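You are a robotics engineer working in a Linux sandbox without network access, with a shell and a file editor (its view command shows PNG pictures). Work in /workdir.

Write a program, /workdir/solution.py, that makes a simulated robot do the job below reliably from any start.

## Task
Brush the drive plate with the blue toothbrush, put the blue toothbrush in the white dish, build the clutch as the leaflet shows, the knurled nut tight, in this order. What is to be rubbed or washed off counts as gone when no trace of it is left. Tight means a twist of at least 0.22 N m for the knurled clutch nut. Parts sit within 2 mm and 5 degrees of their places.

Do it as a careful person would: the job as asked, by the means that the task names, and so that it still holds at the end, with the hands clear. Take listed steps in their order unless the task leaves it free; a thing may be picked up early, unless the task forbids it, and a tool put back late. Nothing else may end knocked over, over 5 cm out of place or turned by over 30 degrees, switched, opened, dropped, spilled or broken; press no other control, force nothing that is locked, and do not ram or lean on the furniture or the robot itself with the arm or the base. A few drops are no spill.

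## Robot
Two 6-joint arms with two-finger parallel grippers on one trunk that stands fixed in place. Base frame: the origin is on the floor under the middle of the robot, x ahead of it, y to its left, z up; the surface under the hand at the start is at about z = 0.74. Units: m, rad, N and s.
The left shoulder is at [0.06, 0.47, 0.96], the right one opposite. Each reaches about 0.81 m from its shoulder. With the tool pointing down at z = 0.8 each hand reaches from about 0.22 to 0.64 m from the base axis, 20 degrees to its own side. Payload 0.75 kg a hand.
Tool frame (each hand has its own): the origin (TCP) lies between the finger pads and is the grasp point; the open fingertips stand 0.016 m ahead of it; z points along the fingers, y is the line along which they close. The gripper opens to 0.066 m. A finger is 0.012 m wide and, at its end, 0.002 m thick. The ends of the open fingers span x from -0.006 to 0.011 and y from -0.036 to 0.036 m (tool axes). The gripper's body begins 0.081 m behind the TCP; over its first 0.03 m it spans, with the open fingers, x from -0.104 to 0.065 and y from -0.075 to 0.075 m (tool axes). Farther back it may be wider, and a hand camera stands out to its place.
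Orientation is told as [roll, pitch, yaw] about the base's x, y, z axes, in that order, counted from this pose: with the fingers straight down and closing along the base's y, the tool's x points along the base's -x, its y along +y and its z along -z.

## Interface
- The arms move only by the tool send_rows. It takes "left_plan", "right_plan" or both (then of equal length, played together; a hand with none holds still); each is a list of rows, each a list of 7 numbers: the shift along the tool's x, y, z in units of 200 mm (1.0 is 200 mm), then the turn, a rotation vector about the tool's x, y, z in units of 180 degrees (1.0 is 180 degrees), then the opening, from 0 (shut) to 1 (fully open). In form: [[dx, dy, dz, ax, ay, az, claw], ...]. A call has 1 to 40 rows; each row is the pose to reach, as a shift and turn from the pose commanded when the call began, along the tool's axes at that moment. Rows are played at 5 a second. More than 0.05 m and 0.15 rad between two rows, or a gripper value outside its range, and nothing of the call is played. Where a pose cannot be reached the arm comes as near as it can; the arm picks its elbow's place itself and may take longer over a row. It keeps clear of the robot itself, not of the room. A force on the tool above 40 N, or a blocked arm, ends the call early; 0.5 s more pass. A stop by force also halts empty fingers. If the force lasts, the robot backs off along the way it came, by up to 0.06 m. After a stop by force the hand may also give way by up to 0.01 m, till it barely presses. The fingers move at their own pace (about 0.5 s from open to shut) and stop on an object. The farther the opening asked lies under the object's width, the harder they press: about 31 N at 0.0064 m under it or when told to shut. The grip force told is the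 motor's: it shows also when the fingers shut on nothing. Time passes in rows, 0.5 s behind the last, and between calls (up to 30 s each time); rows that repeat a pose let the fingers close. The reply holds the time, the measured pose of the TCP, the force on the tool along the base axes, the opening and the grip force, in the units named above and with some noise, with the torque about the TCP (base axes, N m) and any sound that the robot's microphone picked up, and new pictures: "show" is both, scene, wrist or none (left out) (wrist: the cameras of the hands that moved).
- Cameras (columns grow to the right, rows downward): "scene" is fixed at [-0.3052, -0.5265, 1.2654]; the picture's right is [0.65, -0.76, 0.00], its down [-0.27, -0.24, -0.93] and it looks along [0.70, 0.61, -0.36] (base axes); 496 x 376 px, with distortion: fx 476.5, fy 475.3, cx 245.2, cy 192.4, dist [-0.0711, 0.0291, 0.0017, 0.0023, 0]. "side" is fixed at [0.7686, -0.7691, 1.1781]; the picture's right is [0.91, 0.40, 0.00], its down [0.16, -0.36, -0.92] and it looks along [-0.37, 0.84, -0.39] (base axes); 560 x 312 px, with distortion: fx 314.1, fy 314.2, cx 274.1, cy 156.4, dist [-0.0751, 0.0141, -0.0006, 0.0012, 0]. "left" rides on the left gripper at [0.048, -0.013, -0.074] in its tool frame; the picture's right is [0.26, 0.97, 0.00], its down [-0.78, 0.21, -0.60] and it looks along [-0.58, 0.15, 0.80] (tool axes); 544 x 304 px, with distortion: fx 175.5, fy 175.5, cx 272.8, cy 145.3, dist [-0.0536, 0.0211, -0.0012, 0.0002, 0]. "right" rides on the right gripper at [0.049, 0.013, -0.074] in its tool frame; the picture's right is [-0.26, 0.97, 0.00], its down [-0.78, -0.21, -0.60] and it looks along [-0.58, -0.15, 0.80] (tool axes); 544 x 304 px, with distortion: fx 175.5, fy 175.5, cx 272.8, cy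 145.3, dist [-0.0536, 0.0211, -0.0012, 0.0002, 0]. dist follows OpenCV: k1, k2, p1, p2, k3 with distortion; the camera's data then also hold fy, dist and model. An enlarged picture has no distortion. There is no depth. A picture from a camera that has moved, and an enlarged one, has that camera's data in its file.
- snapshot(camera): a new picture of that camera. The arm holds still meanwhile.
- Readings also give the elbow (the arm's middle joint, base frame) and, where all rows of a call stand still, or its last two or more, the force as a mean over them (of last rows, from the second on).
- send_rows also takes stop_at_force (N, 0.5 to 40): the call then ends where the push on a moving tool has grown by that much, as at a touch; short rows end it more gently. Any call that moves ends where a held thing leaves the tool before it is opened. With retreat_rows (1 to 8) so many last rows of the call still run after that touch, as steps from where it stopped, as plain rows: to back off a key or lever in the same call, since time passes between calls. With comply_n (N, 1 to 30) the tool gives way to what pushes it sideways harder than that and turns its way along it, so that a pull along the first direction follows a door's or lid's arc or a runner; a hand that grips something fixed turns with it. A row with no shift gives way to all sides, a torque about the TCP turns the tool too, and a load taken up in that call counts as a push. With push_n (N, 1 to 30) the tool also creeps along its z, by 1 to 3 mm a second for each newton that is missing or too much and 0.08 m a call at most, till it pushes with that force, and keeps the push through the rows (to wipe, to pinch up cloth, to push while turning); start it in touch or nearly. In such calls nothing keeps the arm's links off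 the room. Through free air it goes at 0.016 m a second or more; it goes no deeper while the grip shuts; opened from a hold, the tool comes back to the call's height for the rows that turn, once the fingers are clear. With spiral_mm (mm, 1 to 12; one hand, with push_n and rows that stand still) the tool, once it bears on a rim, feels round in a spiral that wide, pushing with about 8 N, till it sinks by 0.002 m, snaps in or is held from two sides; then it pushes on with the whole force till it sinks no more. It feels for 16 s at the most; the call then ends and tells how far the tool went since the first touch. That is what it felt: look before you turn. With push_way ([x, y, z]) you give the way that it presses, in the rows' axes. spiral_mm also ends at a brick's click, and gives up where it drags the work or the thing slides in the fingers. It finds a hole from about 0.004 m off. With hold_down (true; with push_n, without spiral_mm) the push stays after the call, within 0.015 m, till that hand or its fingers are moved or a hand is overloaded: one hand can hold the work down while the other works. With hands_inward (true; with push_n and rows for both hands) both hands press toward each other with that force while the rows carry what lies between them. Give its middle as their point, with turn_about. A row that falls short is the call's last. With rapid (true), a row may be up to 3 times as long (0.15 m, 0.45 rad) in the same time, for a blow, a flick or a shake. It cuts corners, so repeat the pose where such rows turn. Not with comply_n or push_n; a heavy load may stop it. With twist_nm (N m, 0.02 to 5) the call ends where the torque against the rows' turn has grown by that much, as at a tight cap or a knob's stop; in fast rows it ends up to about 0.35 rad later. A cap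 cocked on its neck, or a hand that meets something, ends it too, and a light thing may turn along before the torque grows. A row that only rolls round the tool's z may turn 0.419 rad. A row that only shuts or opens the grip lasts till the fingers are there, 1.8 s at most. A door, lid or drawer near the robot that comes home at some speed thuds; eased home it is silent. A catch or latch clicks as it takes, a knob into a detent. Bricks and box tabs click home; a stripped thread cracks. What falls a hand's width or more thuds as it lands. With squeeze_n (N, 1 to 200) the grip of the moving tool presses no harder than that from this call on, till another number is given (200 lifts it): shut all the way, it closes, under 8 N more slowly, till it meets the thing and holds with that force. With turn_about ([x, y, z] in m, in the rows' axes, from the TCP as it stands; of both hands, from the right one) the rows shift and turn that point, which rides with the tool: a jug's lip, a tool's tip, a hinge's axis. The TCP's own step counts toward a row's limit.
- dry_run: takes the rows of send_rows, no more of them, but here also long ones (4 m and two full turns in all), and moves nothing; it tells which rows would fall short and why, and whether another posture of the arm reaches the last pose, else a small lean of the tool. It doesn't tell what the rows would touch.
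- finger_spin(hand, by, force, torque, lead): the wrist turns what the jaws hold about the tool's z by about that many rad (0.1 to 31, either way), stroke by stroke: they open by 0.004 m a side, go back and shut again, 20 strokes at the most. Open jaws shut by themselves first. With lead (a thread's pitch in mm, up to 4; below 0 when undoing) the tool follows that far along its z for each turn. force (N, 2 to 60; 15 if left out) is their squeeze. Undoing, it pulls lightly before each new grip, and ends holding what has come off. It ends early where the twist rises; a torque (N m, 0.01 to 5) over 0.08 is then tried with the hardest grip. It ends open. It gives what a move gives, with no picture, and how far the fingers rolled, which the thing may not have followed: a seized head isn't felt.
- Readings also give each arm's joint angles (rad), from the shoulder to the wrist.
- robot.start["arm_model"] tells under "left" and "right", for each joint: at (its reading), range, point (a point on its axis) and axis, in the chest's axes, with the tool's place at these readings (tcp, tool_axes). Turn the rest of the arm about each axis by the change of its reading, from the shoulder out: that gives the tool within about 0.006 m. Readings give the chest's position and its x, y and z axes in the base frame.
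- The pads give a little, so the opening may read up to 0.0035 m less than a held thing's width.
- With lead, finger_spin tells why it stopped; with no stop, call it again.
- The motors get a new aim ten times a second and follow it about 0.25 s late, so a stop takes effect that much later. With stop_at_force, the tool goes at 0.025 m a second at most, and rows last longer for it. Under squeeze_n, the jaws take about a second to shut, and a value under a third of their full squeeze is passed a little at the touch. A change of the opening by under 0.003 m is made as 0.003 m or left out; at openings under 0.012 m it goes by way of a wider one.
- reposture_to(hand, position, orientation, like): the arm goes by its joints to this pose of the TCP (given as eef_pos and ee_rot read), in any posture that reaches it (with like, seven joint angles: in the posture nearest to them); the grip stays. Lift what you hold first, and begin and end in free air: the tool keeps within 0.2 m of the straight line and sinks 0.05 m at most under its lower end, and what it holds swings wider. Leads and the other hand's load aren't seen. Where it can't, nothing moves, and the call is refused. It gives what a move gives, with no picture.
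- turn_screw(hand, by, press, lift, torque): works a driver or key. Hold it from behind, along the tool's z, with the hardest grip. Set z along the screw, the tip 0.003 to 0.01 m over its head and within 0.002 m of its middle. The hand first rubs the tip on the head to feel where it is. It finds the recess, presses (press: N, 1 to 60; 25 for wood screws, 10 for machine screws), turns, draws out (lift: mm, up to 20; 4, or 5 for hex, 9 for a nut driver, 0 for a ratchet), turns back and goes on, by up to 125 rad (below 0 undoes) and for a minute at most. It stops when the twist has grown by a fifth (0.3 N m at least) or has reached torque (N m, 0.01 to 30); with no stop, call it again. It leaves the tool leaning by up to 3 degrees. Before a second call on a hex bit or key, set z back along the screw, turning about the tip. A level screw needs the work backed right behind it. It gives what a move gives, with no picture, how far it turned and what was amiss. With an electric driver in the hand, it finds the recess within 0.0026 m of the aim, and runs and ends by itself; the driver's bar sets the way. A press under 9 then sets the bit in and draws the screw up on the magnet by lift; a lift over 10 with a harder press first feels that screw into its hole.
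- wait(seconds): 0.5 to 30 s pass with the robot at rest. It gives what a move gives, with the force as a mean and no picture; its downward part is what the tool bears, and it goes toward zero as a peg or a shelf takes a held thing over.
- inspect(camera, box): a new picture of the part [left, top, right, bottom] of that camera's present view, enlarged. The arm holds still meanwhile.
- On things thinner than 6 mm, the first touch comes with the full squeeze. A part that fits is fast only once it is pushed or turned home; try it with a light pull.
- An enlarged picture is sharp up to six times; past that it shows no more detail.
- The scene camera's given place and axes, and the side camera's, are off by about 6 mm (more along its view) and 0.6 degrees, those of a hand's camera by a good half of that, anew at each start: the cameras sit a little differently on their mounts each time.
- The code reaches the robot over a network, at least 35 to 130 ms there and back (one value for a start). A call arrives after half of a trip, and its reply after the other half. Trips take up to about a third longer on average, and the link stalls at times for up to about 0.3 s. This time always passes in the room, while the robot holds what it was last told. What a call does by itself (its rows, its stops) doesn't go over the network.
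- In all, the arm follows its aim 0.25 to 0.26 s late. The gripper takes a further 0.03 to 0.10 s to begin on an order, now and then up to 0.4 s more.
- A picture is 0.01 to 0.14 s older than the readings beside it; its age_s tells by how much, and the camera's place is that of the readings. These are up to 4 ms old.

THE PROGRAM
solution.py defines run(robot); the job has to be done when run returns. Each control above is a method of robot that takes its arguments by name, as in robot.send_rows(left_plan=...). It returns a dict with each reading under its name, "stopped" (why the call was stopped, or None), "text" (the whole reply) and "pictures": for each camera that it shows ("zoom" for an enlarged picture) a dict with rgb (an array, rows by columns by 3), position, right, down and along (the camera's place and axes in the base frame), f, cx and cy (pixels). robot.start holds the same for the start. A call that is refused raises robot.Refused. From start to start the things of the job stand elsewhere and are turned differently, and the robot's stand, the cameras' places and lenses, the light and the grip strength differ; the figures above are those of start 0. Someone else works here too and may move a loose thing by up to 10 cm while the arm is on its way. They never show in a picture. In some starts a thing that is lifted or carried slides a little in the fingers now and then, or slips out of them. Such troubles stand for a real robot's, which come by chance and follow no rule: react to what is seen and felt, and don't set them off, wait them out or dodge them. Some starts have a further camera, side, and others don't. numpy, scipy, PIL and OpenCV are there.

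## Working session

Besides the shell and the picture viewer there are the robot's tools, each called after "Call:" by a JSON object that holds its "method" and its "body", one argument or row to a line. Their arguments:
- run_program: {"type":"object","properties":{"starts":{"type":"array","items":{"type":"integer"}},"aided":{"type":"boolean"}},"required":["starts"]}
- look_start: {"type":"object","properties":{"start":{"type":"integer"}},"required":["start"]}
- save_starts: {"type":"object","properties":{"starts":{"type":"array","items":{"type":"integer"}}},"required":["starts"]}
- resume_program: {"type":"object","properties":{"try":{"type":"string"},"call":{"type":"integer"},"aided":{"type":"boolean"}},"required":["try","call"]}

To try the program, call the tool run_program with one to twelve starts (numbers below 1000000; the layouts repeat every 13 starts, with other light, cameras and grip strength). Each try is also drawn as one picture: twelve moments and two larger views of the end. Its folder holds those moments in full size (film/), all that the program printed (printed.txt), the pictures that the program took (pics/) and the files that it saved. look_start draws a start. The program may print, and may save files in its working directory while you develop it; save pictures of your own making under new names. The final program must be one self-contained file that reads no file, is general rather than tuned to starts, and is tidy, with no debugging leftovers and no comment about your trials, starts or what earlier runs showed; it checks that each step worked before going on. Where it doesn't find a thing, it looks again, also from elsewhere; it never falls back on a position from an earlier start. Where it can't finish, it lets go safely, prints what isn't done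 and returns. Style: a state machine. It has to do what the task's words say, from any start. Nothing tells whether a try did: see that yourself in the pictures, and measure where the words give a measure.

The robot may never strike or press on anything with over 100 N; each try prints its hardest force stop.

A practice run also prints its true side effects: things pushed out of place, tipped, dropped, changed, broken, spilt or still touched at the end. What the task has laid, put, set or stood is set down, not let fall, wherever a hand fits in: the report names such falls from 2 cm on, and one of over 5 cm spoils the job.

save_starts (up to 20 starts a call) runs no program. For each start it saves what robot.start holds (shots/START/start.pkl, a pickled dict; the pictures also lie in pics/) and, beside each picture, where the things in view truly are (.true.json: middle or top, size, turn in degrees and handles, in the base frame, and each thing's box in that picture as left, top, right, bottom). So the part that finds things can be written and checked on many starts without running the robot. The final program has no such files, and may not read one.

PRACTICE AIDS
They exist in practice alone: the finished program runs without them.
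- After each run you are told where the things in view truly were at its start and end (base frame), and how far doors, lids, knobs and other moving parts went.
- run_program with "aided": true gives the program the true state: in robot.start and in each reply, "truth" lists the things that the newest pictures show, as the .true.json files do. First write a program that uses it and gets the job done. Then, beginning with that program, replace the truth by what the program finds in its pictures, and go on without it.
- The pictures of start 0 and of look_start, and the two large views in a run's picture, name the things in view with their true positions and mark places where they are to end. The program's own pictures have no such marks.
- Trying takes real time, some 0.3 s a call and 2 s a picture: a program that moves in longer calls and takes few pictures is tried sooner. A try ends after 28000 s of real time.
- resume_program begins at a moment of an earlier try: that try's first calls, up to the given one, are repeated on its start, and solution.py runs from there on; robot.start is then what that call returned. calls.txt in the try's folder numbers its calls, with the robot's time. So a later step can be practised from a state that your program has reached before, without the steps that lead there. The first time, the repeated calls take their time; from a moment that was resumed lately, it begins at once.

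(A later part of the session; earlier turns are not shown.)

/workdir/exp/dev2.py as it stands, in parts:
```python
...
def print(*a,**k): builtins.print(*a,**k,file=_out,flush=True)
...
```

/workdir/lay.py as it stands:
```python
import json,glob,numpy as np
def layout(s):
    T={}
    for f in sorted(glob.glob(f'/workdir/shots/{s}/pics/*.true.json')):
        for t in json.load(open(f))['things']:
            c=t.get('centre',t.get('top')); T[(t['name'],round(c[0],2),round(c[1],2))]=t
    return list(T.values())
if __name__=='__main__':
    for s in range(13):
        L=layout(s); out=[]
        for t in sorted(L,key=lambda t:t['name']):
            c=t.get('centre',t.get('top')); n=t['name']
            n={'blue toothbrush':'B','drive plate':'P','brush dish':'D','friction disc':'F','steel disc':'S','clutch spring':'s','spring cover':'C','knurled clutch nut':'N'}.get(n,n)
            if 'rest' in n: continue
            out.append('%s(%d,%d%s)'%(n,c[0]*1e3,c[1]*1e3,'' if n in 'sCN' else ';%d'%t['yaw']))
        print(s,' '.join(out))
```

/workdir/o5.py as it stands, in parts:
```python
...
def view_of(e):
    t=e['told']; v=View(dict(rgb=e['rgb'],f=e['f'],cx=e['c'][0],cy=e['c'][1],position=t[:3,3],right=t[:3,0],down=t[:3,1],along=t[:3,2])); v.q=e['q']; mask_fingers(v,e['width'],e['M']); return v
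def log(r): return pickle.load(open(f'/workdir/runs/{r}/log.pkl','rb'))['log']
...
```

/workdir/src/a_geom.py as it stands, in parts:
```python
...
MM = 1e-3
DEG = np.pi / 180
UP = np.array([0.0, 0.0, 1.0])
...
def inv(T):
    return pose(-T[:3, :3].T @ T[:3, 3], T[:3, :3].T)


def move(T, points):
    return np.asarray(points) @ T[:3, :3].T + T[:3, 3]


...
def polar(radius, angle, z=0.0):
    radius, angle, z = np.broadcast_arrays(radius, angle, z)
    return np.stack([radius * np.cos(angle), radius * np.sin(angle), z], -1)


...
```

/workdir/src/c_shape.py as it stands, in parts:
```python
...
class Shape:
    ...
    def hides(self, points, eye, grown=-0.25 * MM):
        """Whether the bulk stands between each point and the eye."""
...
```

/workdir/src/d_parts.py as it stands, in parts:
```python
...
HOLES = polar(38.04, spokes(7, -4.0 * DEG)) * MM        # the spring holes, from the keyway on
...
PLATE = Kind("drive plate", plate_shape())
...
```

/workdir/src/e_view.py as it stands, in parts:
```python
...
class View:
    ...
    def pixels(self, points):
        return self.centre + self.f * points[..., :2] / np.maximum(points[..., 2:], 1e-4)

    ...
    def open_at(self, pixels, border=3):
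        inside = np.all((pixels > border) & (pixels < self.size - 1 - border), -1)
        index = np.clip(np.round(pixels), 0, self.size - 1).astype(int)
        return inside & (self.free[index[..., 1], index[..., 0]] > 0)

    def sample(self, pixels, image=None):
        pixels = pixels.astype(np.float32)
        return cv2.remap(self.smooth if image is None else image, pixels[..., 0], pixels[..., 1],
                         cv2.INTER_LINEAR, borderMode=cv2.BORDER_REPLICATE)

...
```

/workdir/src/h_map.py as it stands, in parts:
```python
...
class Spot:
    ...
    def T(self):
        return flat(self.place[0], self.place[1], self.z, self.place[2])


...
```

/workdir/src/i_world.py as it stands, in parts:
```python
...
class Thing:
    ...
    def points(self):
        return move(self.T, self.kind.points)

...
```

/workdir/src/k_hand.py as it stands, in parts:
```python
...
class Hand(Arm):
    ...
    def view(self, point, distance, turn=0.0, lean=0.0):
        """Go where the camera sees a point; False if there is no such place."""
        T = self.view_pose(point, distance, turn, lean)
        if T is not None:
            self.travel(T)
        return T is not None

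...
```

```bash
cd /workdir && python3 lay.py 2>&1 | head -70; ls runs; cat o5.py lib.py
```

```text
0 B(425,-91;-1) D(516,-233;-61) s(588,644) s(304,544) s(342,492) s(517,97) s(529,368) s(641,242) s(585,112) P(376,10;92) F(624,383;-93) F(500,594;-87) N(382,213) C(434,395) S(602,32;-97)
1 B(496,-244;8) D(587,-354;-98) s(639,319) s(520,155) s(475,53) s(593,-34) s(451,93) s(409,363) s(529,0) P(462,-95;88) F(712,212;-92) F(658,427;-95) N(453,307) C(546,243) S(697,-146;-104)
2 B(462,-114;-8) D(495,-280;-87) s(316,533) s(382,440) s(549,113) s(286,372) s(434,360) s(380,307) s(359,647) P(371,3;-89) F(539,347;-101) F(556,535;-97) N(275,129) C(283,278) S(545,-8;-91)
3 B(435,-189;-3) D(545,-323;-106) s(546,233) s(427,371) s(546,371) s(494,241) P(454,-68;21) F(654,312;-79) F(682,483;-88) N(396,325) C(414,114) S(649,-62;-66) white dish(545,-323;-106)
4 B(382,-130;5) D(435,-240;-85) s(331,445) s(332,385) s(613,164) s(540,62) s(554,442) s(593,324) s(619,99) P(346,5;114) F(489,343;-109) F(534,527;-98) N(385,309) C(290,178) S(556,-21;-92)
5 B(417,-87;-8) D(537,-224;-115) s(381,570) s(600,334) s(372,252) s(411,519) s(504,331) s(290,295) P(409,53;54) F(576,418;-83) F(565,552;-89) N(648,228) C(433,418) S(601,53;-61)
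6 B(465,-189;17) D(481,-346;-78) s(355,419) s(571,395) s(367,595) s(607,345) s(401,343) s(361,107) s(604,126) P(339,-5;-13) F(508,296;-107) F(528,487;-106) N(323,326) C(333,221) S(525,-71;-101)
7 B(438,-199;-2) D(439,-312;-78) s(662,230) s(533,373) s(373,439) s(435,417) s(684,355) s(352,500) s(403,455) P(358,-50;122) F(583,262;-92) F(551,500;-71) N(636,151) C(432,319) S(556,-103;-84)
8 B(433,-212;7) D(492,-329;-84) s(279,95) s(321,332) s(327,399) s(653,209) s(318,135) s(419,440) s(409,356) P(406,-75;175) F(620,299;-79) F(537,466;-94) N(365,55) C(389,225) S(608,-97;-103)
9 B(438,-185;0) D(441,-329;-64) s(287,149) s(437,302) s(502,306) s(446,219) s(286,216) s(441,344) s(639,152) P(402,-64;71) F(579,283;-90) F(637,430;-89) N(366,304) C(369,177) S(587,-100;-97)
10 B(355,-188;-2) D(404,-291;-87) s(573,460) s(359,258) s(284,461) s(406,237) s(268,529) s(622,508) s(435,215) P(337,-42;-31) F(549,277;-75) F(456,501;-68) N(317,316) C(307,122) S(571,-51;-111)
11 B(413,-114;-2) D(495,-284;-112) s(463,261) s(323,357) s(484,411) s(564,420) s(492,331) s(487,530) s(475,295) P(414,16;-103) F(584,332;-92) F(594,521;-115) N(396,134) C(360,245) S(579,-46;-88)
12 B(398,-86;-1) D(539,-235;-116) s(396,456) s(376,626) s(422,535) s(375,559) s(355,503) s(485,507) s(489,346) P(358,19;87) F(573,418;-86) F(579,571;-80) N(622,220) C(368,292) S(546,20;-73)
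002_start10
003_start10
004_start0
004_start1
004_start11
004_start12
004_start2
004_start3
004_start4
004_start5
004_start6
004_start7
004_start8
004_start9
005_start8
006_start2
007_start2
008_start10
008_start2
009_start2
010_start2
011_start2
012_start0
012_start10
012_start20
013_start2
014_start2
015_start2
016_start17
016_start2
017_start17
018_start17
019_start17
019_start2
019_start31
020_start0
020_start10
020_start2
020_start7
021_start0
021_start10
021_start2
021_start7
022_start0
022_start10
022_start2
022_start7
023_start0
023_start10
023_start2
023_start7
from lib import *
import pickle,warnings,sys; warnings.simplefilter('ignore')
np.set_printoptions(precision=2,suppress=True,linewidth=170)
def view_of(e):
    t=e['told']; v=View(dict(rgb=e['rgb'],f=e['f'],cx=e['c'][0],cy=e['c'][1],position=t[:3,3],right=t[:3,0],down=t[:3,1],along=t[:3,2])); v.q=e['q']; mask_fingers(v,e['width'],e['M']); return v
def log(r): return pickle.load(open(f'/workdir/runs/{r}/log.pkl','rb'))['log']
def ortho(v,T,z=6.15,half=66,res=.3,hide=True):
    g=np.arange(-half,half,res); X,Y=np.meshgrid(g,-g); P=np.stack([X,Y,X*0+z],-1)*MM; px=v.pixels(move(T,P))
    im=v.sample(px,v.rgb.astype(np.float32)); im[~v.open_at(px)]=np.nan
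    if hide: im[PLATE.shape.hides(P.reshape(-1,3)+UP*.003,inv(T)[:3,3],.002).reshape(X.shape)]=np.nan
    return im
def nb(a,s):
    m=np.isfinite(a).astype(np.float32); return np.where(m>0,cv2.GaussianBlur(np.nan_to_num(a),(0,0),s)/cv2.GaussianBlur(m,(0,0),s),np.nan)
g=np.arange(-66,66,.3); X,Y=np.meshgrid(g,-g); RR=np.hypot(X,Y); ring=(RR>26)&(RR<56)
if __name__=='__main__':
    rows=[[],[]]
    for r in sys.argv[1:]:
        E=[e for e in log(r) if e['tag'] in('sight_drive plate','watch')][:8]; O=[ortho(view_of(e),e['Ts'][0]) for e in E]
        m=np.nanmedian([a/np.nanmean(a[ring],0) for a in O],0); rows[0].append(np.nan_to_num(m*110))
        c=np.nanmedian([(lambda c:c-np.nanmedian(c[ring]))(np.log(nb(a,5)[...,0]+3)-np.log(nb(a,5)[...,2]+3)) for a in O],0); rows[1].append(np.nan_to_num(128+700*c)[...,None]*np.ones(3))
    cv2.imwrite('v/a.png',np.vstack([np.hstack(r) for r in rows])[:,:,::-1].clip(0,255).astype(np.uint8))
import glob,os
for _f in sorted(glob.glob('/workdir/src/[a-z]_*.py')): exec(compile(open(_f).read(),_f,'exec'),globals())
```

View /workdir/start0/pics/000_scene.png

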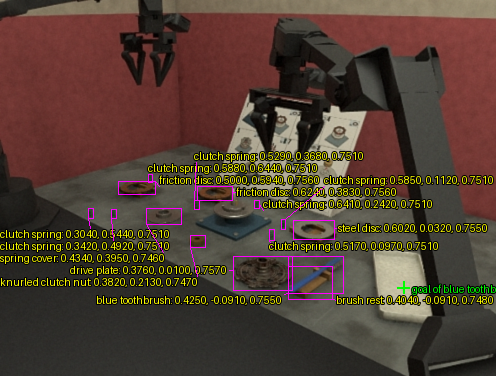

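```bash
cd /workdir && grep -v "^   TEXT" runs/023_start2/out.txt | cut -c1-230 | sed -n 20,100p; cat o9.py
```

```text
brush grip t25 h -45 s0.518
  16 sight toothbrush 0.60 0.90 62 [-2.33  0.83  0.93  0.06 -0.19  0.08] 
  take [1.2  1.45 1.47] [-4.6 -3.7  1.5] w32.0
  take [-0.02 -0.46 -0.08] [-3.3 -3.3  1.9] w32.0
  closed [0.48 1.27 0.17] [0.2 1.1 0.7] w11.4
  17 hold toothbrush 0.59 0.79 40 [-0.32  0.66  0.96 -0.06  1.14 -0.17] w11.4
  18 hold toothbrush 0.56 0.80 40 [-0.08  0.14 -1.06 -0.03 -0.48  0.09] w11.4
  19 sight drive plate 0.40 0.62 162 [ 0.56  0.31 -0.77  0.09 -0.06 -0.08] 
 SEE ([0.371, 0.003, 0.757], -89.0) 190.7
rub -42 0 20 0 plate angle -35 t19 h   0 s0.434 0.758831652568746
    3.2:2.1/0.6 2.4:0.9/-1.9 1.6:0.2/0.3 0.8:-0.3/9.1 0.8:-0.9/9.9
  20 hold toothbrush 0.36 0.77 39 [-1.58  0.16 -4.69  0.01 -3.69 -0.74] w11.2
  21 sight drive plate 0.27 0.70 188 [5.71 9.49 0.04 0.   0.03 7.8 ] 
 SEE ([0.381, -0.002, 0.757], -81.0) 223.1
rub -42 0 20 0 plate angle -44 t15 h   1 s0.450 0.355462013209856
    3.2:1.0/-0.5 2.4:1.0/-0.1 1.6:0.5/-0.6 0.8:0.1/-1.2 0.0:-0.6/-1.6 -0.8:-0.9/-3.2 -1.6:-1.4/4.8 -1.6:-1.7/3.0 -2.4:-1.8/6.0 -2.4:-1.7/6.9 -2.4:-1.6/4.5
  22 hold toothbrush 0.36 0.71 37 [ 1.56 -0.64 -3.67  0.01 -3.12  0.01] w11.2
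  23 sight drive plate 0.36 0.71 178 [ 4.62 -0.73 -0.02 -0.02  0.02  2.16] 
 SEE ([0.381, -0.007, 0.757], -79.0) 281.6
rub -42 0 20 0 plate angle -46 t12 h   1 s0.456 0.17340740083026035
    3.2:-0.5/0.1 2.4:-0.7/0.6 1.6:-0.9/-0.3 0.8:-1.5/1.3 0.0:-1.8/3.4 -0.8:-2.3/8.7 -0.8:-2.5/6.5 -0.8:-2.1/8.2 -0.8:-2.5/6.3 -0.8:-2.3/5.6 -0.8:-2.3/6.5
  24 hold toothbrush 0.39 0.83 42 [ 1.14 -0.48 -4.32  0.05 -3.32 -0.28] w11.2
  25 sight drive plate 0.32 0.69 168 [ 7.13 -3.85 -0.05 -0.04  0.03  1.64] 
 SEE ([0.379, -0.015, 0.757], -77.0) 333.0
rub -30 28 16 -20 plate angle -91 t 9 h -23 s0.477 0.033457980305450115
    3.2:1.1/-1.0 2.4:0.3/0.8 1.6:-0.4/1.5 0.8:-0.8/-0.3 0.0:-2.0/0.7 -0.8:-2.1/2.9 -1.6:-2.7/5.0 -1.6:-2.7/5.4 -1.6:-2.9/4.8 -1.6:-2.9/4.5
  26 hold toothbrush 0.42 0.71 36 [ 0.75 -0.28 -3.32  0.14 -2.48 -0.2 ] w11.0
  27 sight drive plate 0.36 0.74 211 [3.21 7.44 0.2  0.02 0.04 6.14] 
 SEE ([0.387, -0.016, 0.757], -71.0) 380.3
rub -30 -28 16 20 plate angle -12 t 7 h  25 s0.489 0.030433387081557694
    3.2:0.8/-0.2 2.4:-2.2/-0.1 1.6:-2.3/-0.8 0.8:-2.6/-0.8 0.0:-3.0/-2.0 -0.8:-2.6/0.2 -1.6:-3.4/12.8 -1.6:-3.2/6.9 -1.6:-3.3/7.7 -1.6:-3.9/11.5
  28 hold toothbrush 0.47 0.75 38 [ 0.14 -0.33 -2.38  0.03 -1.86 -0.14] w11.0
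  29 sight drive plate 0.28 0.70 183 [-5.41 -1.76 -0.52  0.02 -0.03 -3.92] 
 SEE ([0.383, -0.011, 0.757], -75.0) 425.1
rub 0 42 20 -20 plate angle -140 t 5 h -24 s0.527 0.021402467110013666
    3.2:-0.9/1.2 2.4:-1.5/2.6 1.6:-2.9/3.6 0.8:-2.9/3.8 0.0:-2.7/8.3
    radial [18.95 41.21 -0.93] [-3.8 -5.5  0.8]
    radial [18.67 42.03 -2.19] [-4.  -6.2  0.9]
    radial [19.18 41.8  -1.64] [-3.8 -6.  -0.1]
    radial [19.39 42.11 -1.54] [-4.7 -5.9  0.8]
  30 hold toothbrush 0.48 0.76 39 [ 0.65 -0.72 -1.57  0.01 -1.27  0.29] w11.0
  31 sight drive plate 0.48 0.71 190 [-0.17  0.08  0.3   0.    0.04 -0.04] 
 SEE ([0.383, -0.011, 0.757], -75.0) 466.4
rub 0 -42 20 20 plate angle 40 t 4 h  26 s0.531 0.025015515009270017
    3.2:0.6/0.5 2.4:-0.7/-0.7 1.6:-0.9/0.8 0.8:-2.1/-1.1 0.0:-3.3/-0.4 -0.8:-3.2/-0.4 -1.6:-3.5/-0.5 -2.4:-3.6/7.0
    radial [ 19.24 -41.36  -2.82] [-4.6 -5.9  1.3]
    radial [ 19.15 -41.58  -3.22] [-5.2 -5.6  1.2]
    radial [ 18.59 -41.43  -1.83] [-4.1 -5.3  0.9]
    radial [ 18.98 -41.83  -3.51] [-5.2 -6.4  1.6]
  32 hold toothbrush 0.51 0.81 42 [ 0.76 -0.79 -1.62 -0.04 -1.57  0.05] w11.0
  33 sight drive plate 0.49 0.71 187 [-0.25  0.09 -0.02 -0.   -0.01  0.01] 
 SEE ([0.383, -0.011, 0.757], -75.0) 519.9
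rub 40 0 20 80 plate angle 130 t 2 h  83 s0.594 inf
rub 30 28 16 -40 plate angle 173 t 2 h -43 s0.570 0.15360656605669268
    3.2:0.0/0.4 2.4:0.0/-0.6 1.6:-2.2/-0.5 0.8:-1.5/1.0 0.0:-3.1/2.3 -0.8:-3.1/2.5 -1.6:-3.6/8.4 -1.6:-2.8/0.5 -2.4:-3.7/1.6 -3.2:-3.8/1.4 -4.0:-3.7/4.4 -4.0:-3.8/3.2 -4.8:-3.5/12.3 -4.8:-3.8/7.0
  34 hold toothbrush 0.48 0.85 45 [ 0.22 -0.15 -2.43 -0.01 -2.01  0.08] w11.0
  35 sight drive plate 0.41 0.71 190 [-1.71 -0.84 -0.11  0.04  0.01  0.9 ] 
 SEE ([0.382, -0.01, 0.757], -74.0) 581.3
rub 30 -28 16 40 plate angle 86 t 0 h  45 s0.575 0.24797956267131327
    3.2:0.7/-1.4 2.4:0.1/-0.3 1.6:-3.1/2.3 0.8:-3.9/2.1 0.0:-3.7/0.4 -0.8:-3.5/4.3 -0.8:-3.7/2.8 -1.6:-3.9/8.7 -1.6:-3.5/2.8 -2.4:-3.8/3.9 -3.2:-3.8/1.6 -4.0:-3.7/6.6 -4.0:-3.4/11.6
  36 hold toothbrush 0.48 0.83 44 [-0.46 -0.3  -1.81 -0.01 -1.56 -0.01] w11.0
  37 sight drive plate 0.37 0.75 203 [ 3.47  3.47  0.31  0.12  0.03 -1.28] 
 SEE ([0.386, -0.012, 0.757], -75.0) 643.3
put t 8 h -17 s0.508
[0.84 1.74 0.98] [ 0.8 -0.1  2. ] [{'name': 'blue toothbrush', 'centre': [0.499, -0.279, 0.75], 'size': [0.19, 0.016, 0.015], 'yaw': 4.0, 'tilt': 175, 'foot_top_z': [0.735, 0.765]}]
[{'name': 'blue toothbrush', 'centre': [0.499, -0.279, 0.748], 'size': [0.19, 0.016, 0.015], 'yaw': 4.0, 'tilt': 176, 'foot_top_z': [0.735, 0.762]}]
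  39 sight drive plate 0.60 0.81 278 [-0.34  0.05  1.27 -0.03 -0.23 -0.03] 
  40 sight drive plate 0.57 0.76 246 [-0.59  0.15 -0.02  0.12  0.05  0.03] 
  41 sight drive plate 0.61 0.83 287 [ 0.2  -0.46 -0.27 -0.07 -0.25 -0.12] 
  42 sight drive plate 0.53 0.65 207 [-0.28 -0.26  0.58  0.19 -0.05 -0.  ] 
  43 sight drive plate 0.59 0.80 268 [ 0.3   0.1  -0.33 -0.02 -0.2   0.02] 
from o5 import *
def chroma(e):
    o=ortho(view_of(e),e['Ts'][0]); sat=np.nanmax(o,2)>248
    c=np.log(nb(o,3)[...,0]+3)-np.log(nb(o,3)[...,2]+3); c[sat]=np.nan
    face=(RR>22)&(RR<54)&(np.min([np.hypot(X-h[0]*1e3,Y-h[1]*1e3) for h in HOLES],0)>8.5)
    tab=(RR>63)
    print('table %.3f face pct'%np.nanmedian(c[tab]),np.nanpercentile(c[face],[2,10,50,90,98,100]))
    im=np.nan_to_num(128+900*(c-np.nanpercentile(c[face],15)))[...,None]*np.ones(3)
    return np.vstack([np.nan_to_num(o),im])
L=[]
for r,idx in (('023_start2',[-2,-1]),('023_start7',[-1]),('022_start2',[-1]),('022_start0',[-1])):
    E=[e for e in log(r) if e['tag']=='watch']
    L+=[chroma(E[i]) for i in idx]
M=[]
for r in('023_start2','023_start7'):
    E=[e for e in log(r) if e['tag']=='sight_drive plate'][-5:]
    M.append(np.hstack([chroma(e) for e in E]))
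cv2.imwrite('v/a.png',cv2.resize(np.vstack([np.hstack(L)]+M)[:,:,::-1].clip(0,255).astype(np.uint8),None,fx=.6,fy=.6,interpolation=cv2.INTER_AREA))
```

```bash
cd /workdir && python3 o9.py
```

```text
table 0.064 face pct [0.   0.04 0.14 0.34 0.52 0.81]
table 0.065 face pct [0.07 0.09 0.13 0.24 0.27 0.29]
table 0.154 face pct [0.14 0.16 0.2  0.5  0.6  0.68]
table -0.007 face pct [-0.02  0.    0.06  0.09  0.1   0.12]
table 0.167 face pct [0.16 0.18 0.25 0.62 0.72 0.91]
table 0.069 face pct [0.03 0.07 0.15 0.24 0.27 0.29]
table 0.071 face pct [0.06 0.08 0.16 0.25 0.28 0.3 ]
table 0.069 face pct [0.03 0.07 0.16 0.29 0.31 0.34]
table 0.069 face pct [0.15 0.17 0.2  0.25 0.3  0.33]
table 0.075 face pct [0.05 0.08 0.18 0.28 0.3  0.32]
table 0.147 face pct [0.14 0.15 0.22 0.42 0.55 0.64]
table 0.146 face pct [0.15 0.18 0.22 0.43 0.58 0.68]
table 0.142 face pct [0.14 0.15 0.26 0.46 0.6  0.73]
table 0.145 face pct [0.2  0.23 0.27 0.49 0.66 0.78]
table 0.151 face pct [0.14 0.16 0.27 0.47 0.61 0.72]
```

View /workdir/v/a.png

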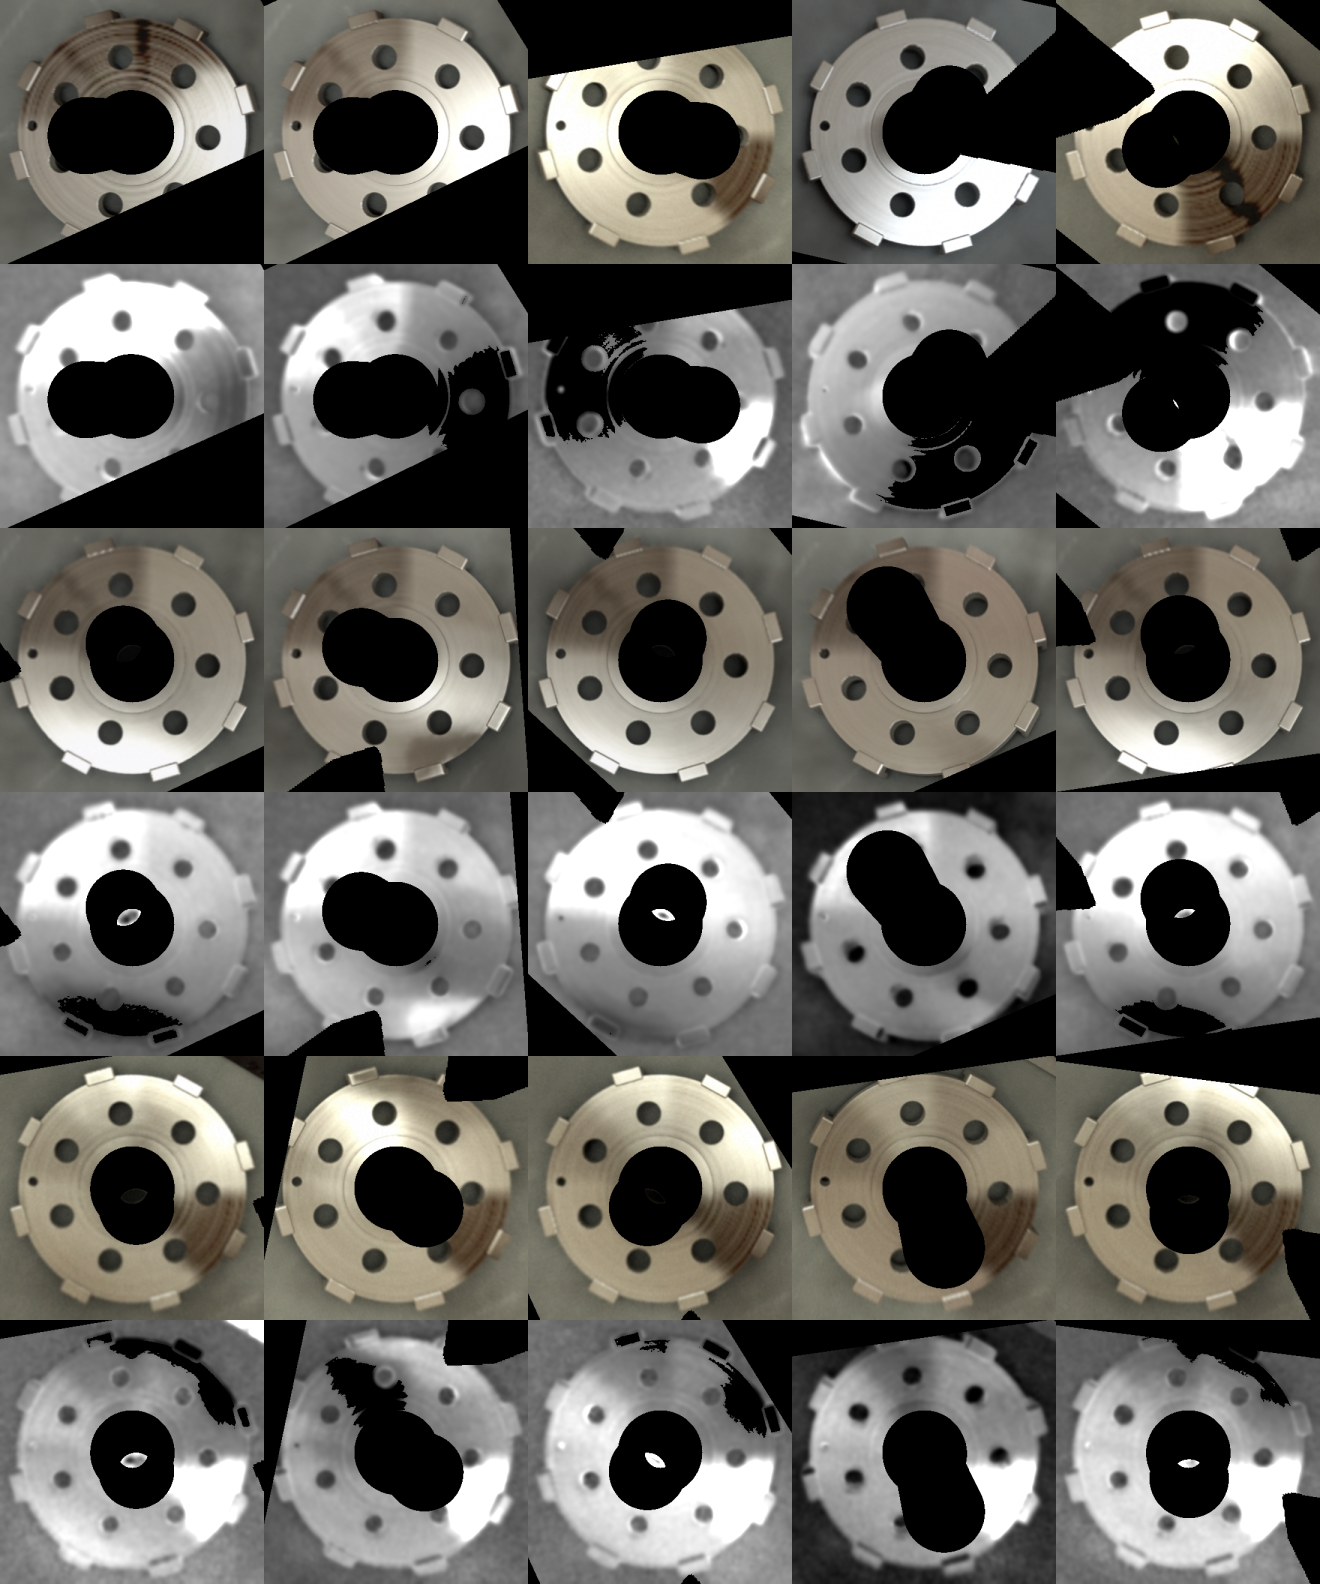

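```bash
cd /workdir && cat > s5.py <<'E'
from o5 import *
FACE=6.15*MM
def browning(view,T):
    """per 16 sectors"""
    angles=(-4+np.arange(128)*360/128+360/256)*DEG
    face=polar(np.arange(28,54,2.)[:,None]*MM,angles,FACE); ground=polar(np.arange(68,84,2.)[:,None]*MM,angles,0)
    def tint(points):
        px=view.pixels(move(T,points)); c=view.sample(px,view.rgb).astype(float)
        hid=PLATE.shape.hides(points.reshape(-1,3)+UP*3*MM,inv(T)[:3,3],2*MM).reshape(points.shape[:2])
        ok=view.open_at(px)&(c.max(2)<248)&~hid&(np.linalg.norm(points[:,:,None,:2]-HOLES[:,:2],axis=3).min(2)>8.5*MM)
        return np.where(ok,np.log((c[...,0]+3)/(c[...,2]+3)),np.nan)
    f=tint(face)-np.nanmedian(tint(ground)); f=f.T.reshape(16,-1)
    return np.where(np.isfinite(f).sum(1)>20,np.nanmedian(f,1),np.nan)
if __name__=='__main__':
  for r in sys.argv[1:]:
    E=[e for e in log(r) if e['tag'] in('sight_drive plate','watch')]; print(r,len(E))
    for i in [0,3]+list(range(len(E)-6,len(E))):
        e=E[i]; print('%2d %-5s'%(i,e['tag'][:5]),' '.join('%3.0f'%(100*x) for x in browning(view_of(e),e['Ts'][0])))
E
python3 s5.py 023_start2 023_start7 023_start0 023_start10 022_start2 022_start0 022_start7 022_start10
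```

```text
023_start2 21
 0 sight  15  16  23  26  25  24  26  20  14  14  14  11  15  14  20  16
 3 sight  23  25  29  31  33  29 nan  29  21  19  24  24  28  28  31  28
15 watch nan   2   4   6  15  16  18  17   8   7   6   5   3 nan nan nan
16 sight   8  10  11  12  17  16  18  13   5   1  -0 nan  -1  -0   2   4
17 sight   6  10  11  12  18  17  20  17   9   9   8   7   8  13   1   1
18 sight  13  14  15  16  22  22  23  16   5   2   1  -2   1   1   5   9
19 sight  17  17  17  16  22 nan nan  17  13  12  12  10  11  12  10  12
20 sight  10  13  15  15  20  20  21  16   9   3   1 nan  -1  -0   4   8
023_start7 22
 0 sight  12  11  13  18  12  13  14  18  15  20  25  28  28  26  24  19
 3 sight  20  19  20  24  20  22  24  29  21  22  26  24 nan nan  38  30
16 watch   6   5   7   5 nan nan nan nan nan   2   3   5   5   7  39  35
17 sight   1   1   2   3   0   2   6   9   6   9  11  12   8   8  35  27
18 sight   6   5  10   8   6 nan   2   4   5   7   8   8   8   9  41  34
19 sight   1   1   2   2   1   4  11  14  12  12  12  12  14  15  39  30
20 sight  11  10  12  11   6   8  15  17  15  14  14  13 nan nan  48  37
21 sight   4   2   3   3   0   4   8  11  12  13  13  13  13  13  40  31
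023_start0 21
 0 sight  12  10   8  12   8  11  13  15  12  15  19  23  25  27  25  20
 3 sight  24  21  23  26  22  20  21  26  21  21  25  24  30 nan nan nan
15 watch  20  19  17  16 nan   9 nan   5   1   2   8  12  19  21  27  27
16 sight  10   8   6   8   4   7   6   9   9  12  15  20  23  23  25  19
17 sight  18  16  16  17  11  11   5   4   5  11  16  20  24  26  32  29
18 sight  14   9   8   9   6   8   6  13  15  18  21  22  31  30  31  26
19 sight  23  21  20  22  19  16  14  20  20  21  22  23  31 nan nan nan
20 sight  15  12   9  10   5   8   8  10  12  17  19  21  30  32  32  24
023_start10 11
 0 sight  21  21  29  30  23  19  17  15   8   9  14  13  18  18  27  25
 3 sight  24  24  33 nan nan  31  30  26  18  18  21  21  26  29  39  34
 5 sight  19  18  25  26  26  21  17  12   6   7  10   7  13  16  22  22
 6 watch  12  13  21  24  28  24  29  24  14  14  21 nan  10   8  17  16
 7 watch  13  15  22  24  26  26  30  25  14  14   9 nan   1   1  18  16
 8 watch  13  15  22  25  27  26  31  27  14  11   4 nan   1   1  21  18
 9 watch  13  15  23  25  27  26  31  25  14  12   4 nan   1   0  20  18
10 watch  14  16  23  26  27  27  31  24  14  11   4 nan  -2  -3  20  18
022_start2 10
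 0 sight  15  16  23  27  26  25  25  20  14  14  14  12  16  14  21  16
 3 sight  23  24  29  32  32  29 nan  31  20  19  24  24  27  28  31  28
 4 sight  17  18  26  29  34  28  31  25  17  14  13  11  13  13  21  19
 5 sight  12  14  23  25  26  23  24  22  14   9  10   8  12  10  16  13
 6 watch  15  16  25  26  26  23  23  23  15  11  13  11  12  10  17  14
 7 watch  15  16  25  26  26  24  24  23  15  11  13  11  12  11  17  15
 8 watch nan nan   4   4   6   6   9   5   2 nan nan nan nan nan nan nan
 9 watch nan nan   4   5   7   7   8   7   6   2   0 nan nan nan nan nan
022_start0 16
 0 sight  11  10   7  12   7  11  12  15  12  15  19  23  25  26  26  20
 3 sight  24  21  24  26  22  20  22  27  21  21  25  26  31 nan nan nan
10 watch   3   1 nan nan nan nan nan  -0   1   4   5   9  38  43  42  31
11 sight nan nan nan nan nan nan nan nan nan nan nan nan nan nan nan nan
12 sight nan nan nan nan nan nan nan nan nan nan nan nan nan nan nan nan
13 sight nan nan nan nan nan nan nan nan nan nan nan nan nan nan nan nan
14 sight nan nan nan nan nan nan nan nan nan nan nan nan nan nan nan nan
15 sight nan nan nan nan nan nan nan nan nan nan nan nan nan nan nan nan
022_start7 8
 0 sight  11  10  13  18  12  12  14  18  15  20  24  28  27  26  25  19
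 3 sight  20  19  20  24  20  22  25  29  22  21  24  24 nan nan  39  30
 2 sight   9   7   9  16  12  15  18  21  20  21  26  26  31  29  29  20
 3 sight  20  19  20  24  20  22  25  29  22  21  24  24 nan nan  39  30
 4 sight  13   9  10  14  12  15  15  21  18  21  24  25  31  31  30  22
 5 sight   9   7   5   9   4   8  12  16  14  17  23  24  26  25  27  21
 6 watch  11   9   7  11   8  10  15  18  16  20  24  28  29  27  29  21
 7 watch  11   9   7  11   7  10  14  18  15  20  24  26  29  28  30  22
022_start10 9
 0 sight  20  22  28  29  24  19  18  14   7   8  14  13  18  19  27  25
 3 sight  31  37  19 nan nan  28  13   1  -1  -2  -2  -3  -2  -0  25  32
 3 sight  31  37  19 nan nan  28  13   1  -1  -2  -2  -3  -2  -0  25  32
 4 sight  32  27  32  26  24  20   4   2   1  -1  -0  -1  -1  -0  23  37
 5 sight  28  25 nan  28  47  23  21  16  21  13   8  11  14  14  24  21
 6 sight  21  21  26  28  26  24  19  14   7   8  10  10  16  20  27  25
 7 watch  21  20  26  28  27  23  20  17   8   7  12  11  17  20  28  27
 8 watch  21  20  26  27  26  23  20  16   8   7  12  10  16  20  26  27
```

```bash
cd /workdir && cat runs/*/out.txt runs/*/printed.txt 2>/dev/null | grep -i -E "TEXT|reach|stopped" | sed -E 's/[-0-9.]+/N/g' | sort | uniq -c | sort -rn | cut -c1-330 | head -30; grep -A32 "== knurled" runs/021_start0/out.txt | cut -c1-200 | tail -22; tail -32 runs/021_start0/out.txt | cut -c1-220
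```

```text
    241    TEXT right hand out of reach, approached as far as the arm can: row N (row N: joint N at its end (N is at the shoulder); short by N m and N rad)
     93    TEXT right hand out of reach, approached as far as the arm can: row N (row N: joint N, N at its end (N is at the shoulder); short by N m and N rad)
     64    TEXT right hand out of reach, approached as far as the arm can: row N (row N: the arm would meet the robot's body; short by N m and N rad)
     46    TEXT stops so far: N, the hardest at N N
     10    TEXT stopped in row N (left hand): the torque grew by the amount asked; the commanded pose is now the measured one
     10    TEXT right hand out of reach, approached as far as the arm can: row N (row N: the arm is stretched; short by N m and N rad)
      7    TEXT stops so far: N, the hardest at N N | stopped in row N (right hand): the force on the tool passed its limit at N N (the readings are from after the stop); the commanded pose is now the measured one
      7    TEXT stopped in row N (right hand): the force on the tool passed its limit at N N (the readings are from after the stop); the commanded pose is now the measured one
      6    TEXT right hand out of reach, approached as far as the arm can: row N (row N: the arm can't take that pose from this posture; short by N m and N rad)
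      2 <run_path>NMishap: the right arm was stopped
      2     raise Mishap(f"the {selfNname} arm was stopped")
      1 dict_keys(['stopped', 'text', 'N times; it has an f, cx and cy of its own', 'truth', 'pictures'])
      1   spiral Ns [ N  N N] [ N N   N] stopped in row N (left hand): it sank and bears again, or is held from two sides; the commanded pose is now the measured one
      1   lifted N stopped in row N (left hand): the held thing left the tool; the commanded pose is now the measured one
      1    TEXT stopped in row N (right hand): the held thing left the tool; the commanded pose is now the measured one
      1    TEXT stopped in row N (right hand): the arm was blocked; the commanded pose is now the measured one
      1    TEXT right hand out of reach, approached as far as the arm can: row N (row N: joint N, N, N at its end (N is at the shoulder); short by N m and N rad)
      1    TEXT right hand out of reach, approached as far as the arm can: row N (row N: joint N, N at its end (N is at the shoulder); short by N m and N rad) | heard: thud, thud
      1    TEXT right hand out of reach, approached as far as the arm can: row N (row N: joint N at its end (N is at the shoulder); short by N m and N rad) | stopped in row N (right hand): the force on the tool passed its limit at N N (the readings are from after the stop); the commanded pose is now the me
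      1    TEXT heard: thud | stopped in row N (right hand): the held thing left the tool; the commanded pose is now the measured one
  116 sight jig 0.40 0.94 45 [-0.03  1.01  0.38 -0.18 -0.18 -0.15] 
  peck [-0.15 -1.1  -5.02] [0. 0. 0.] [0. 0. 0.] [ 2.8 -1.6  3.3] w32.8
entered True
  down [-0.05 -1.1  97.48] [ 1.1 -1.5  3.9]
  TRUTH knurled nut [([0, 0, 104], 174.0, 0)]
  turn 0 0.12 True [ 0.28 -1.11 96.59] yaw 92 [ 4.9 -3.8 -4. ] [-0.04 -0.01  0.02] w32.8 979.3
  TRUTH knurled nut [([0, 0, 103], -95.0, 0)]
  regrip [-0.81 -0.02 96.94] yaw -0 [ 2.2 -1.  -0.3] [ 0.01  0.   -0.03] w32.4 986.7
  turn 1 0.12 True [-1.22 -1.44 95.7 ] yaw 92 [ 6.  -4.5  0.9] [-0.14  0.25  0.06] w32.4 995.5
  regrip [-0.67  0.54 93.85] yaw -0 [ 4.3 -1.6 -0.7] [ 0.17  0.12 -0.02] w32.4 1002.9
  turn 2 0.12 True [-1.27 -1.52 92.7 ] yaw 92 [ 1.8 -2.  -0.1] [-0.45 -0.12  0.05] w32.4 1012.5
  TRUTH knurled nut [([0, 0, 102], 85.0, 0)]
  regrip [-0.71  0.76 92.44] yaw -0 [ 3.2 -1.2  0.3] [ 0.17  0.17 -0.02] w32.8 1019.9
  turn 3 0.12 True [-1.55 -1.76 91.41] yaw 92 [ 5.1 -3.6 -1.6] [-0.29  0.11  0.11] w32.4 1028.7
  regrip [-0.69  1.23 90.96] yaw -0 [-0.8  0.3 -0.6] [-0.08 -0.15  0.01] w32.8 1036.1
  turn 4 0.12 True [-1.8  -1.75 90.01] yaw 92 [ 1.2 -0.9 -1.2] [-0.43 -0.18  0.08] w32.4 1045.3
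  TRUTH knurled nut [([0, 0, 100], -95.0, 0)]
  regrip [-0.76  0.82 90.36] yaw -0 [ 4.7 -3.2 -0.2] [0.02 0.09 0.05] w32.4 1052.7
  turn 5 0.12 True [-1.47 -1.73 89.2 ] yaw 92 [-1.6  1.1 -2.2] [-0.46 -0.24  0.05] w32.4 1061.5
  regrip [-0.69  0.87 89.64] yaw -0 [ 4.8 -3.   1.2] [0.22 0.32 0.06] w32.4 1068.9
  turn 6 0.12 True [-1.79 -1.71 88.7 ] yaw 92 [ 2.5 -2.  -2.8] [-0.33 -0.04  0.04] w32.4 1078.5
  TRUTH knurled nut [([0, 0, 98], 85.0, 0)]
  regrip [-0.26 -0.56 90.37] yaw -0 [ 2.2 -1.6  0.3] [ 0.07 -0.17  0.03] w32.8 1085.9
   TEXT stopped in row 13 (left hand): the torque grew by the amount asked; the commanded pose is now the measured one
  turn 7 0.12 False [-0.17 -1.41 89.43] yaw 123 [ 3.5 -1.1  2.9] [ 0.11  0.33 -0.21] w32.8 1093.8
  TRUTH knurled nut [([0, 0, 97], -154.0, 0)]
   mean [0.15, 0.34, -0.14] [2.7, -2.1, 2.3]
  regrip [-0.67  0.86 92.35] yaw 2 [ 0.5  0.  -0.7] [-0.12  0.09  0.  ] w34.6 1101.8
   TEXT stopped in row 10 (left hand): the torque grew by the amount asked; the commanded pose is now the measured one
  turn 8 0.2 False [-0.25  1.5  92.66] yaw -12 [ 3.3 -1.6  1.4] [ 0.08  0.44 -0.12] w32.8 1104.8
  TRUTH knurled nut [([0, 0, 97], -155.0, 0)]
   mean [0.0, 0.31, -0.13] [2.7, -1.9, 0.9]
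  regrip [-0.76  0.69 92.43] yaw 1 [-2.7  2.3 -0.4] [-0.16  0.08 -0.02] w34.6 1110.1
   TEXT stopped in row 16 (left hand): the torque grew by the amount asked; the commanded pose is now the measured one
  turn 9 0.3 False [ 0.13  0.47 92.56] yaw -22 [ 3.8 -2.4  2.1] [0.21 0.44 0.  ] w32.4 1114.8
  TRUTH knurled nut [([0, 0, 97], -165.0, 0)]
   mean [0.13, 0.46, -0.01] [3.5, -3.2, 2.0]
  regrip [-0.67  0.43 92.86] yaw 1 [0.3 1.  3.6] [-0.01  0.28  0.04] w35.3 1120.3
   TEXT stopped in row 23 (left hand): the torque grew by the amount asked; the commanded pose is now the measured one
  turn 10 0.4 False [ 0.39  1.23 92.78] yaw -33 [ 3.2 -1.1  0.9] [ 0.01  0.23 -0.06] w32.4 1127.1
  TRUTH knurled nut [([0, 0, 97], -176.0, 0)]
   mean [0.22, 0.41, -0.09] [3.4, -2.5, 3.6]
  regrip [-0.92  1.25 91.65] yaw 1 [ 3.4 -1.8  2.2] [-0.02  0.25  0.1 ] w34.6 1132.6
  turn 11 0.5 True [ 4.02  5.58 91.35] yaw -52 [ 0.6  0.4 -0.7] [0.27 0.17 0.43] w34.2 1142.6
  regrip [-0.56  0.14 92.26] yaw 1 [-1.2  0.1 -0.5] [-0.03 -0.13  0.03] w33.8 1147.2
   TEXT stopped in row 4 (left hand): the torque grew by the amount asked; the commanded pose is now the measured one
  turn 12 0.5 False [-0.39  0.08 92.29] yaw 0 [ 2.8 -2.5  2.3] [0.08 0.15 0.02] w33.8 1148.7
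  TRUTH knurled nut [([0, 0, 97], 179.0, 0)]
   mean [0.07, 0.23, 0.01] [2.7, -1.7, 2.1]
  117 sight knurled nut 0.46 0.85 74 [ 0.13  0.85 -1.38  0.09 -0.21  0.  ] 
  TRUTH knurled nut [([0, 0, 97], 179.0, 0)]
  TRUTH spring [([-14, 35, 66], 14.0, 0), ([19, 34, 66], 15.0, 0), ([-31, -22, 66], 120.0, 0), ([-36, 11, 66], 31.0, 0), ([-2, -38, 66], -149.0, 0), ([29, -25, 66], 76.0, 0), ([38, 6, 66], -120.0, 0)]
  TRUTH spring cover [([-1, 1, 83], 128.0, 0)]
  TRUTH knurled nut [([0, 0, 97], 179.0, 0)]
```

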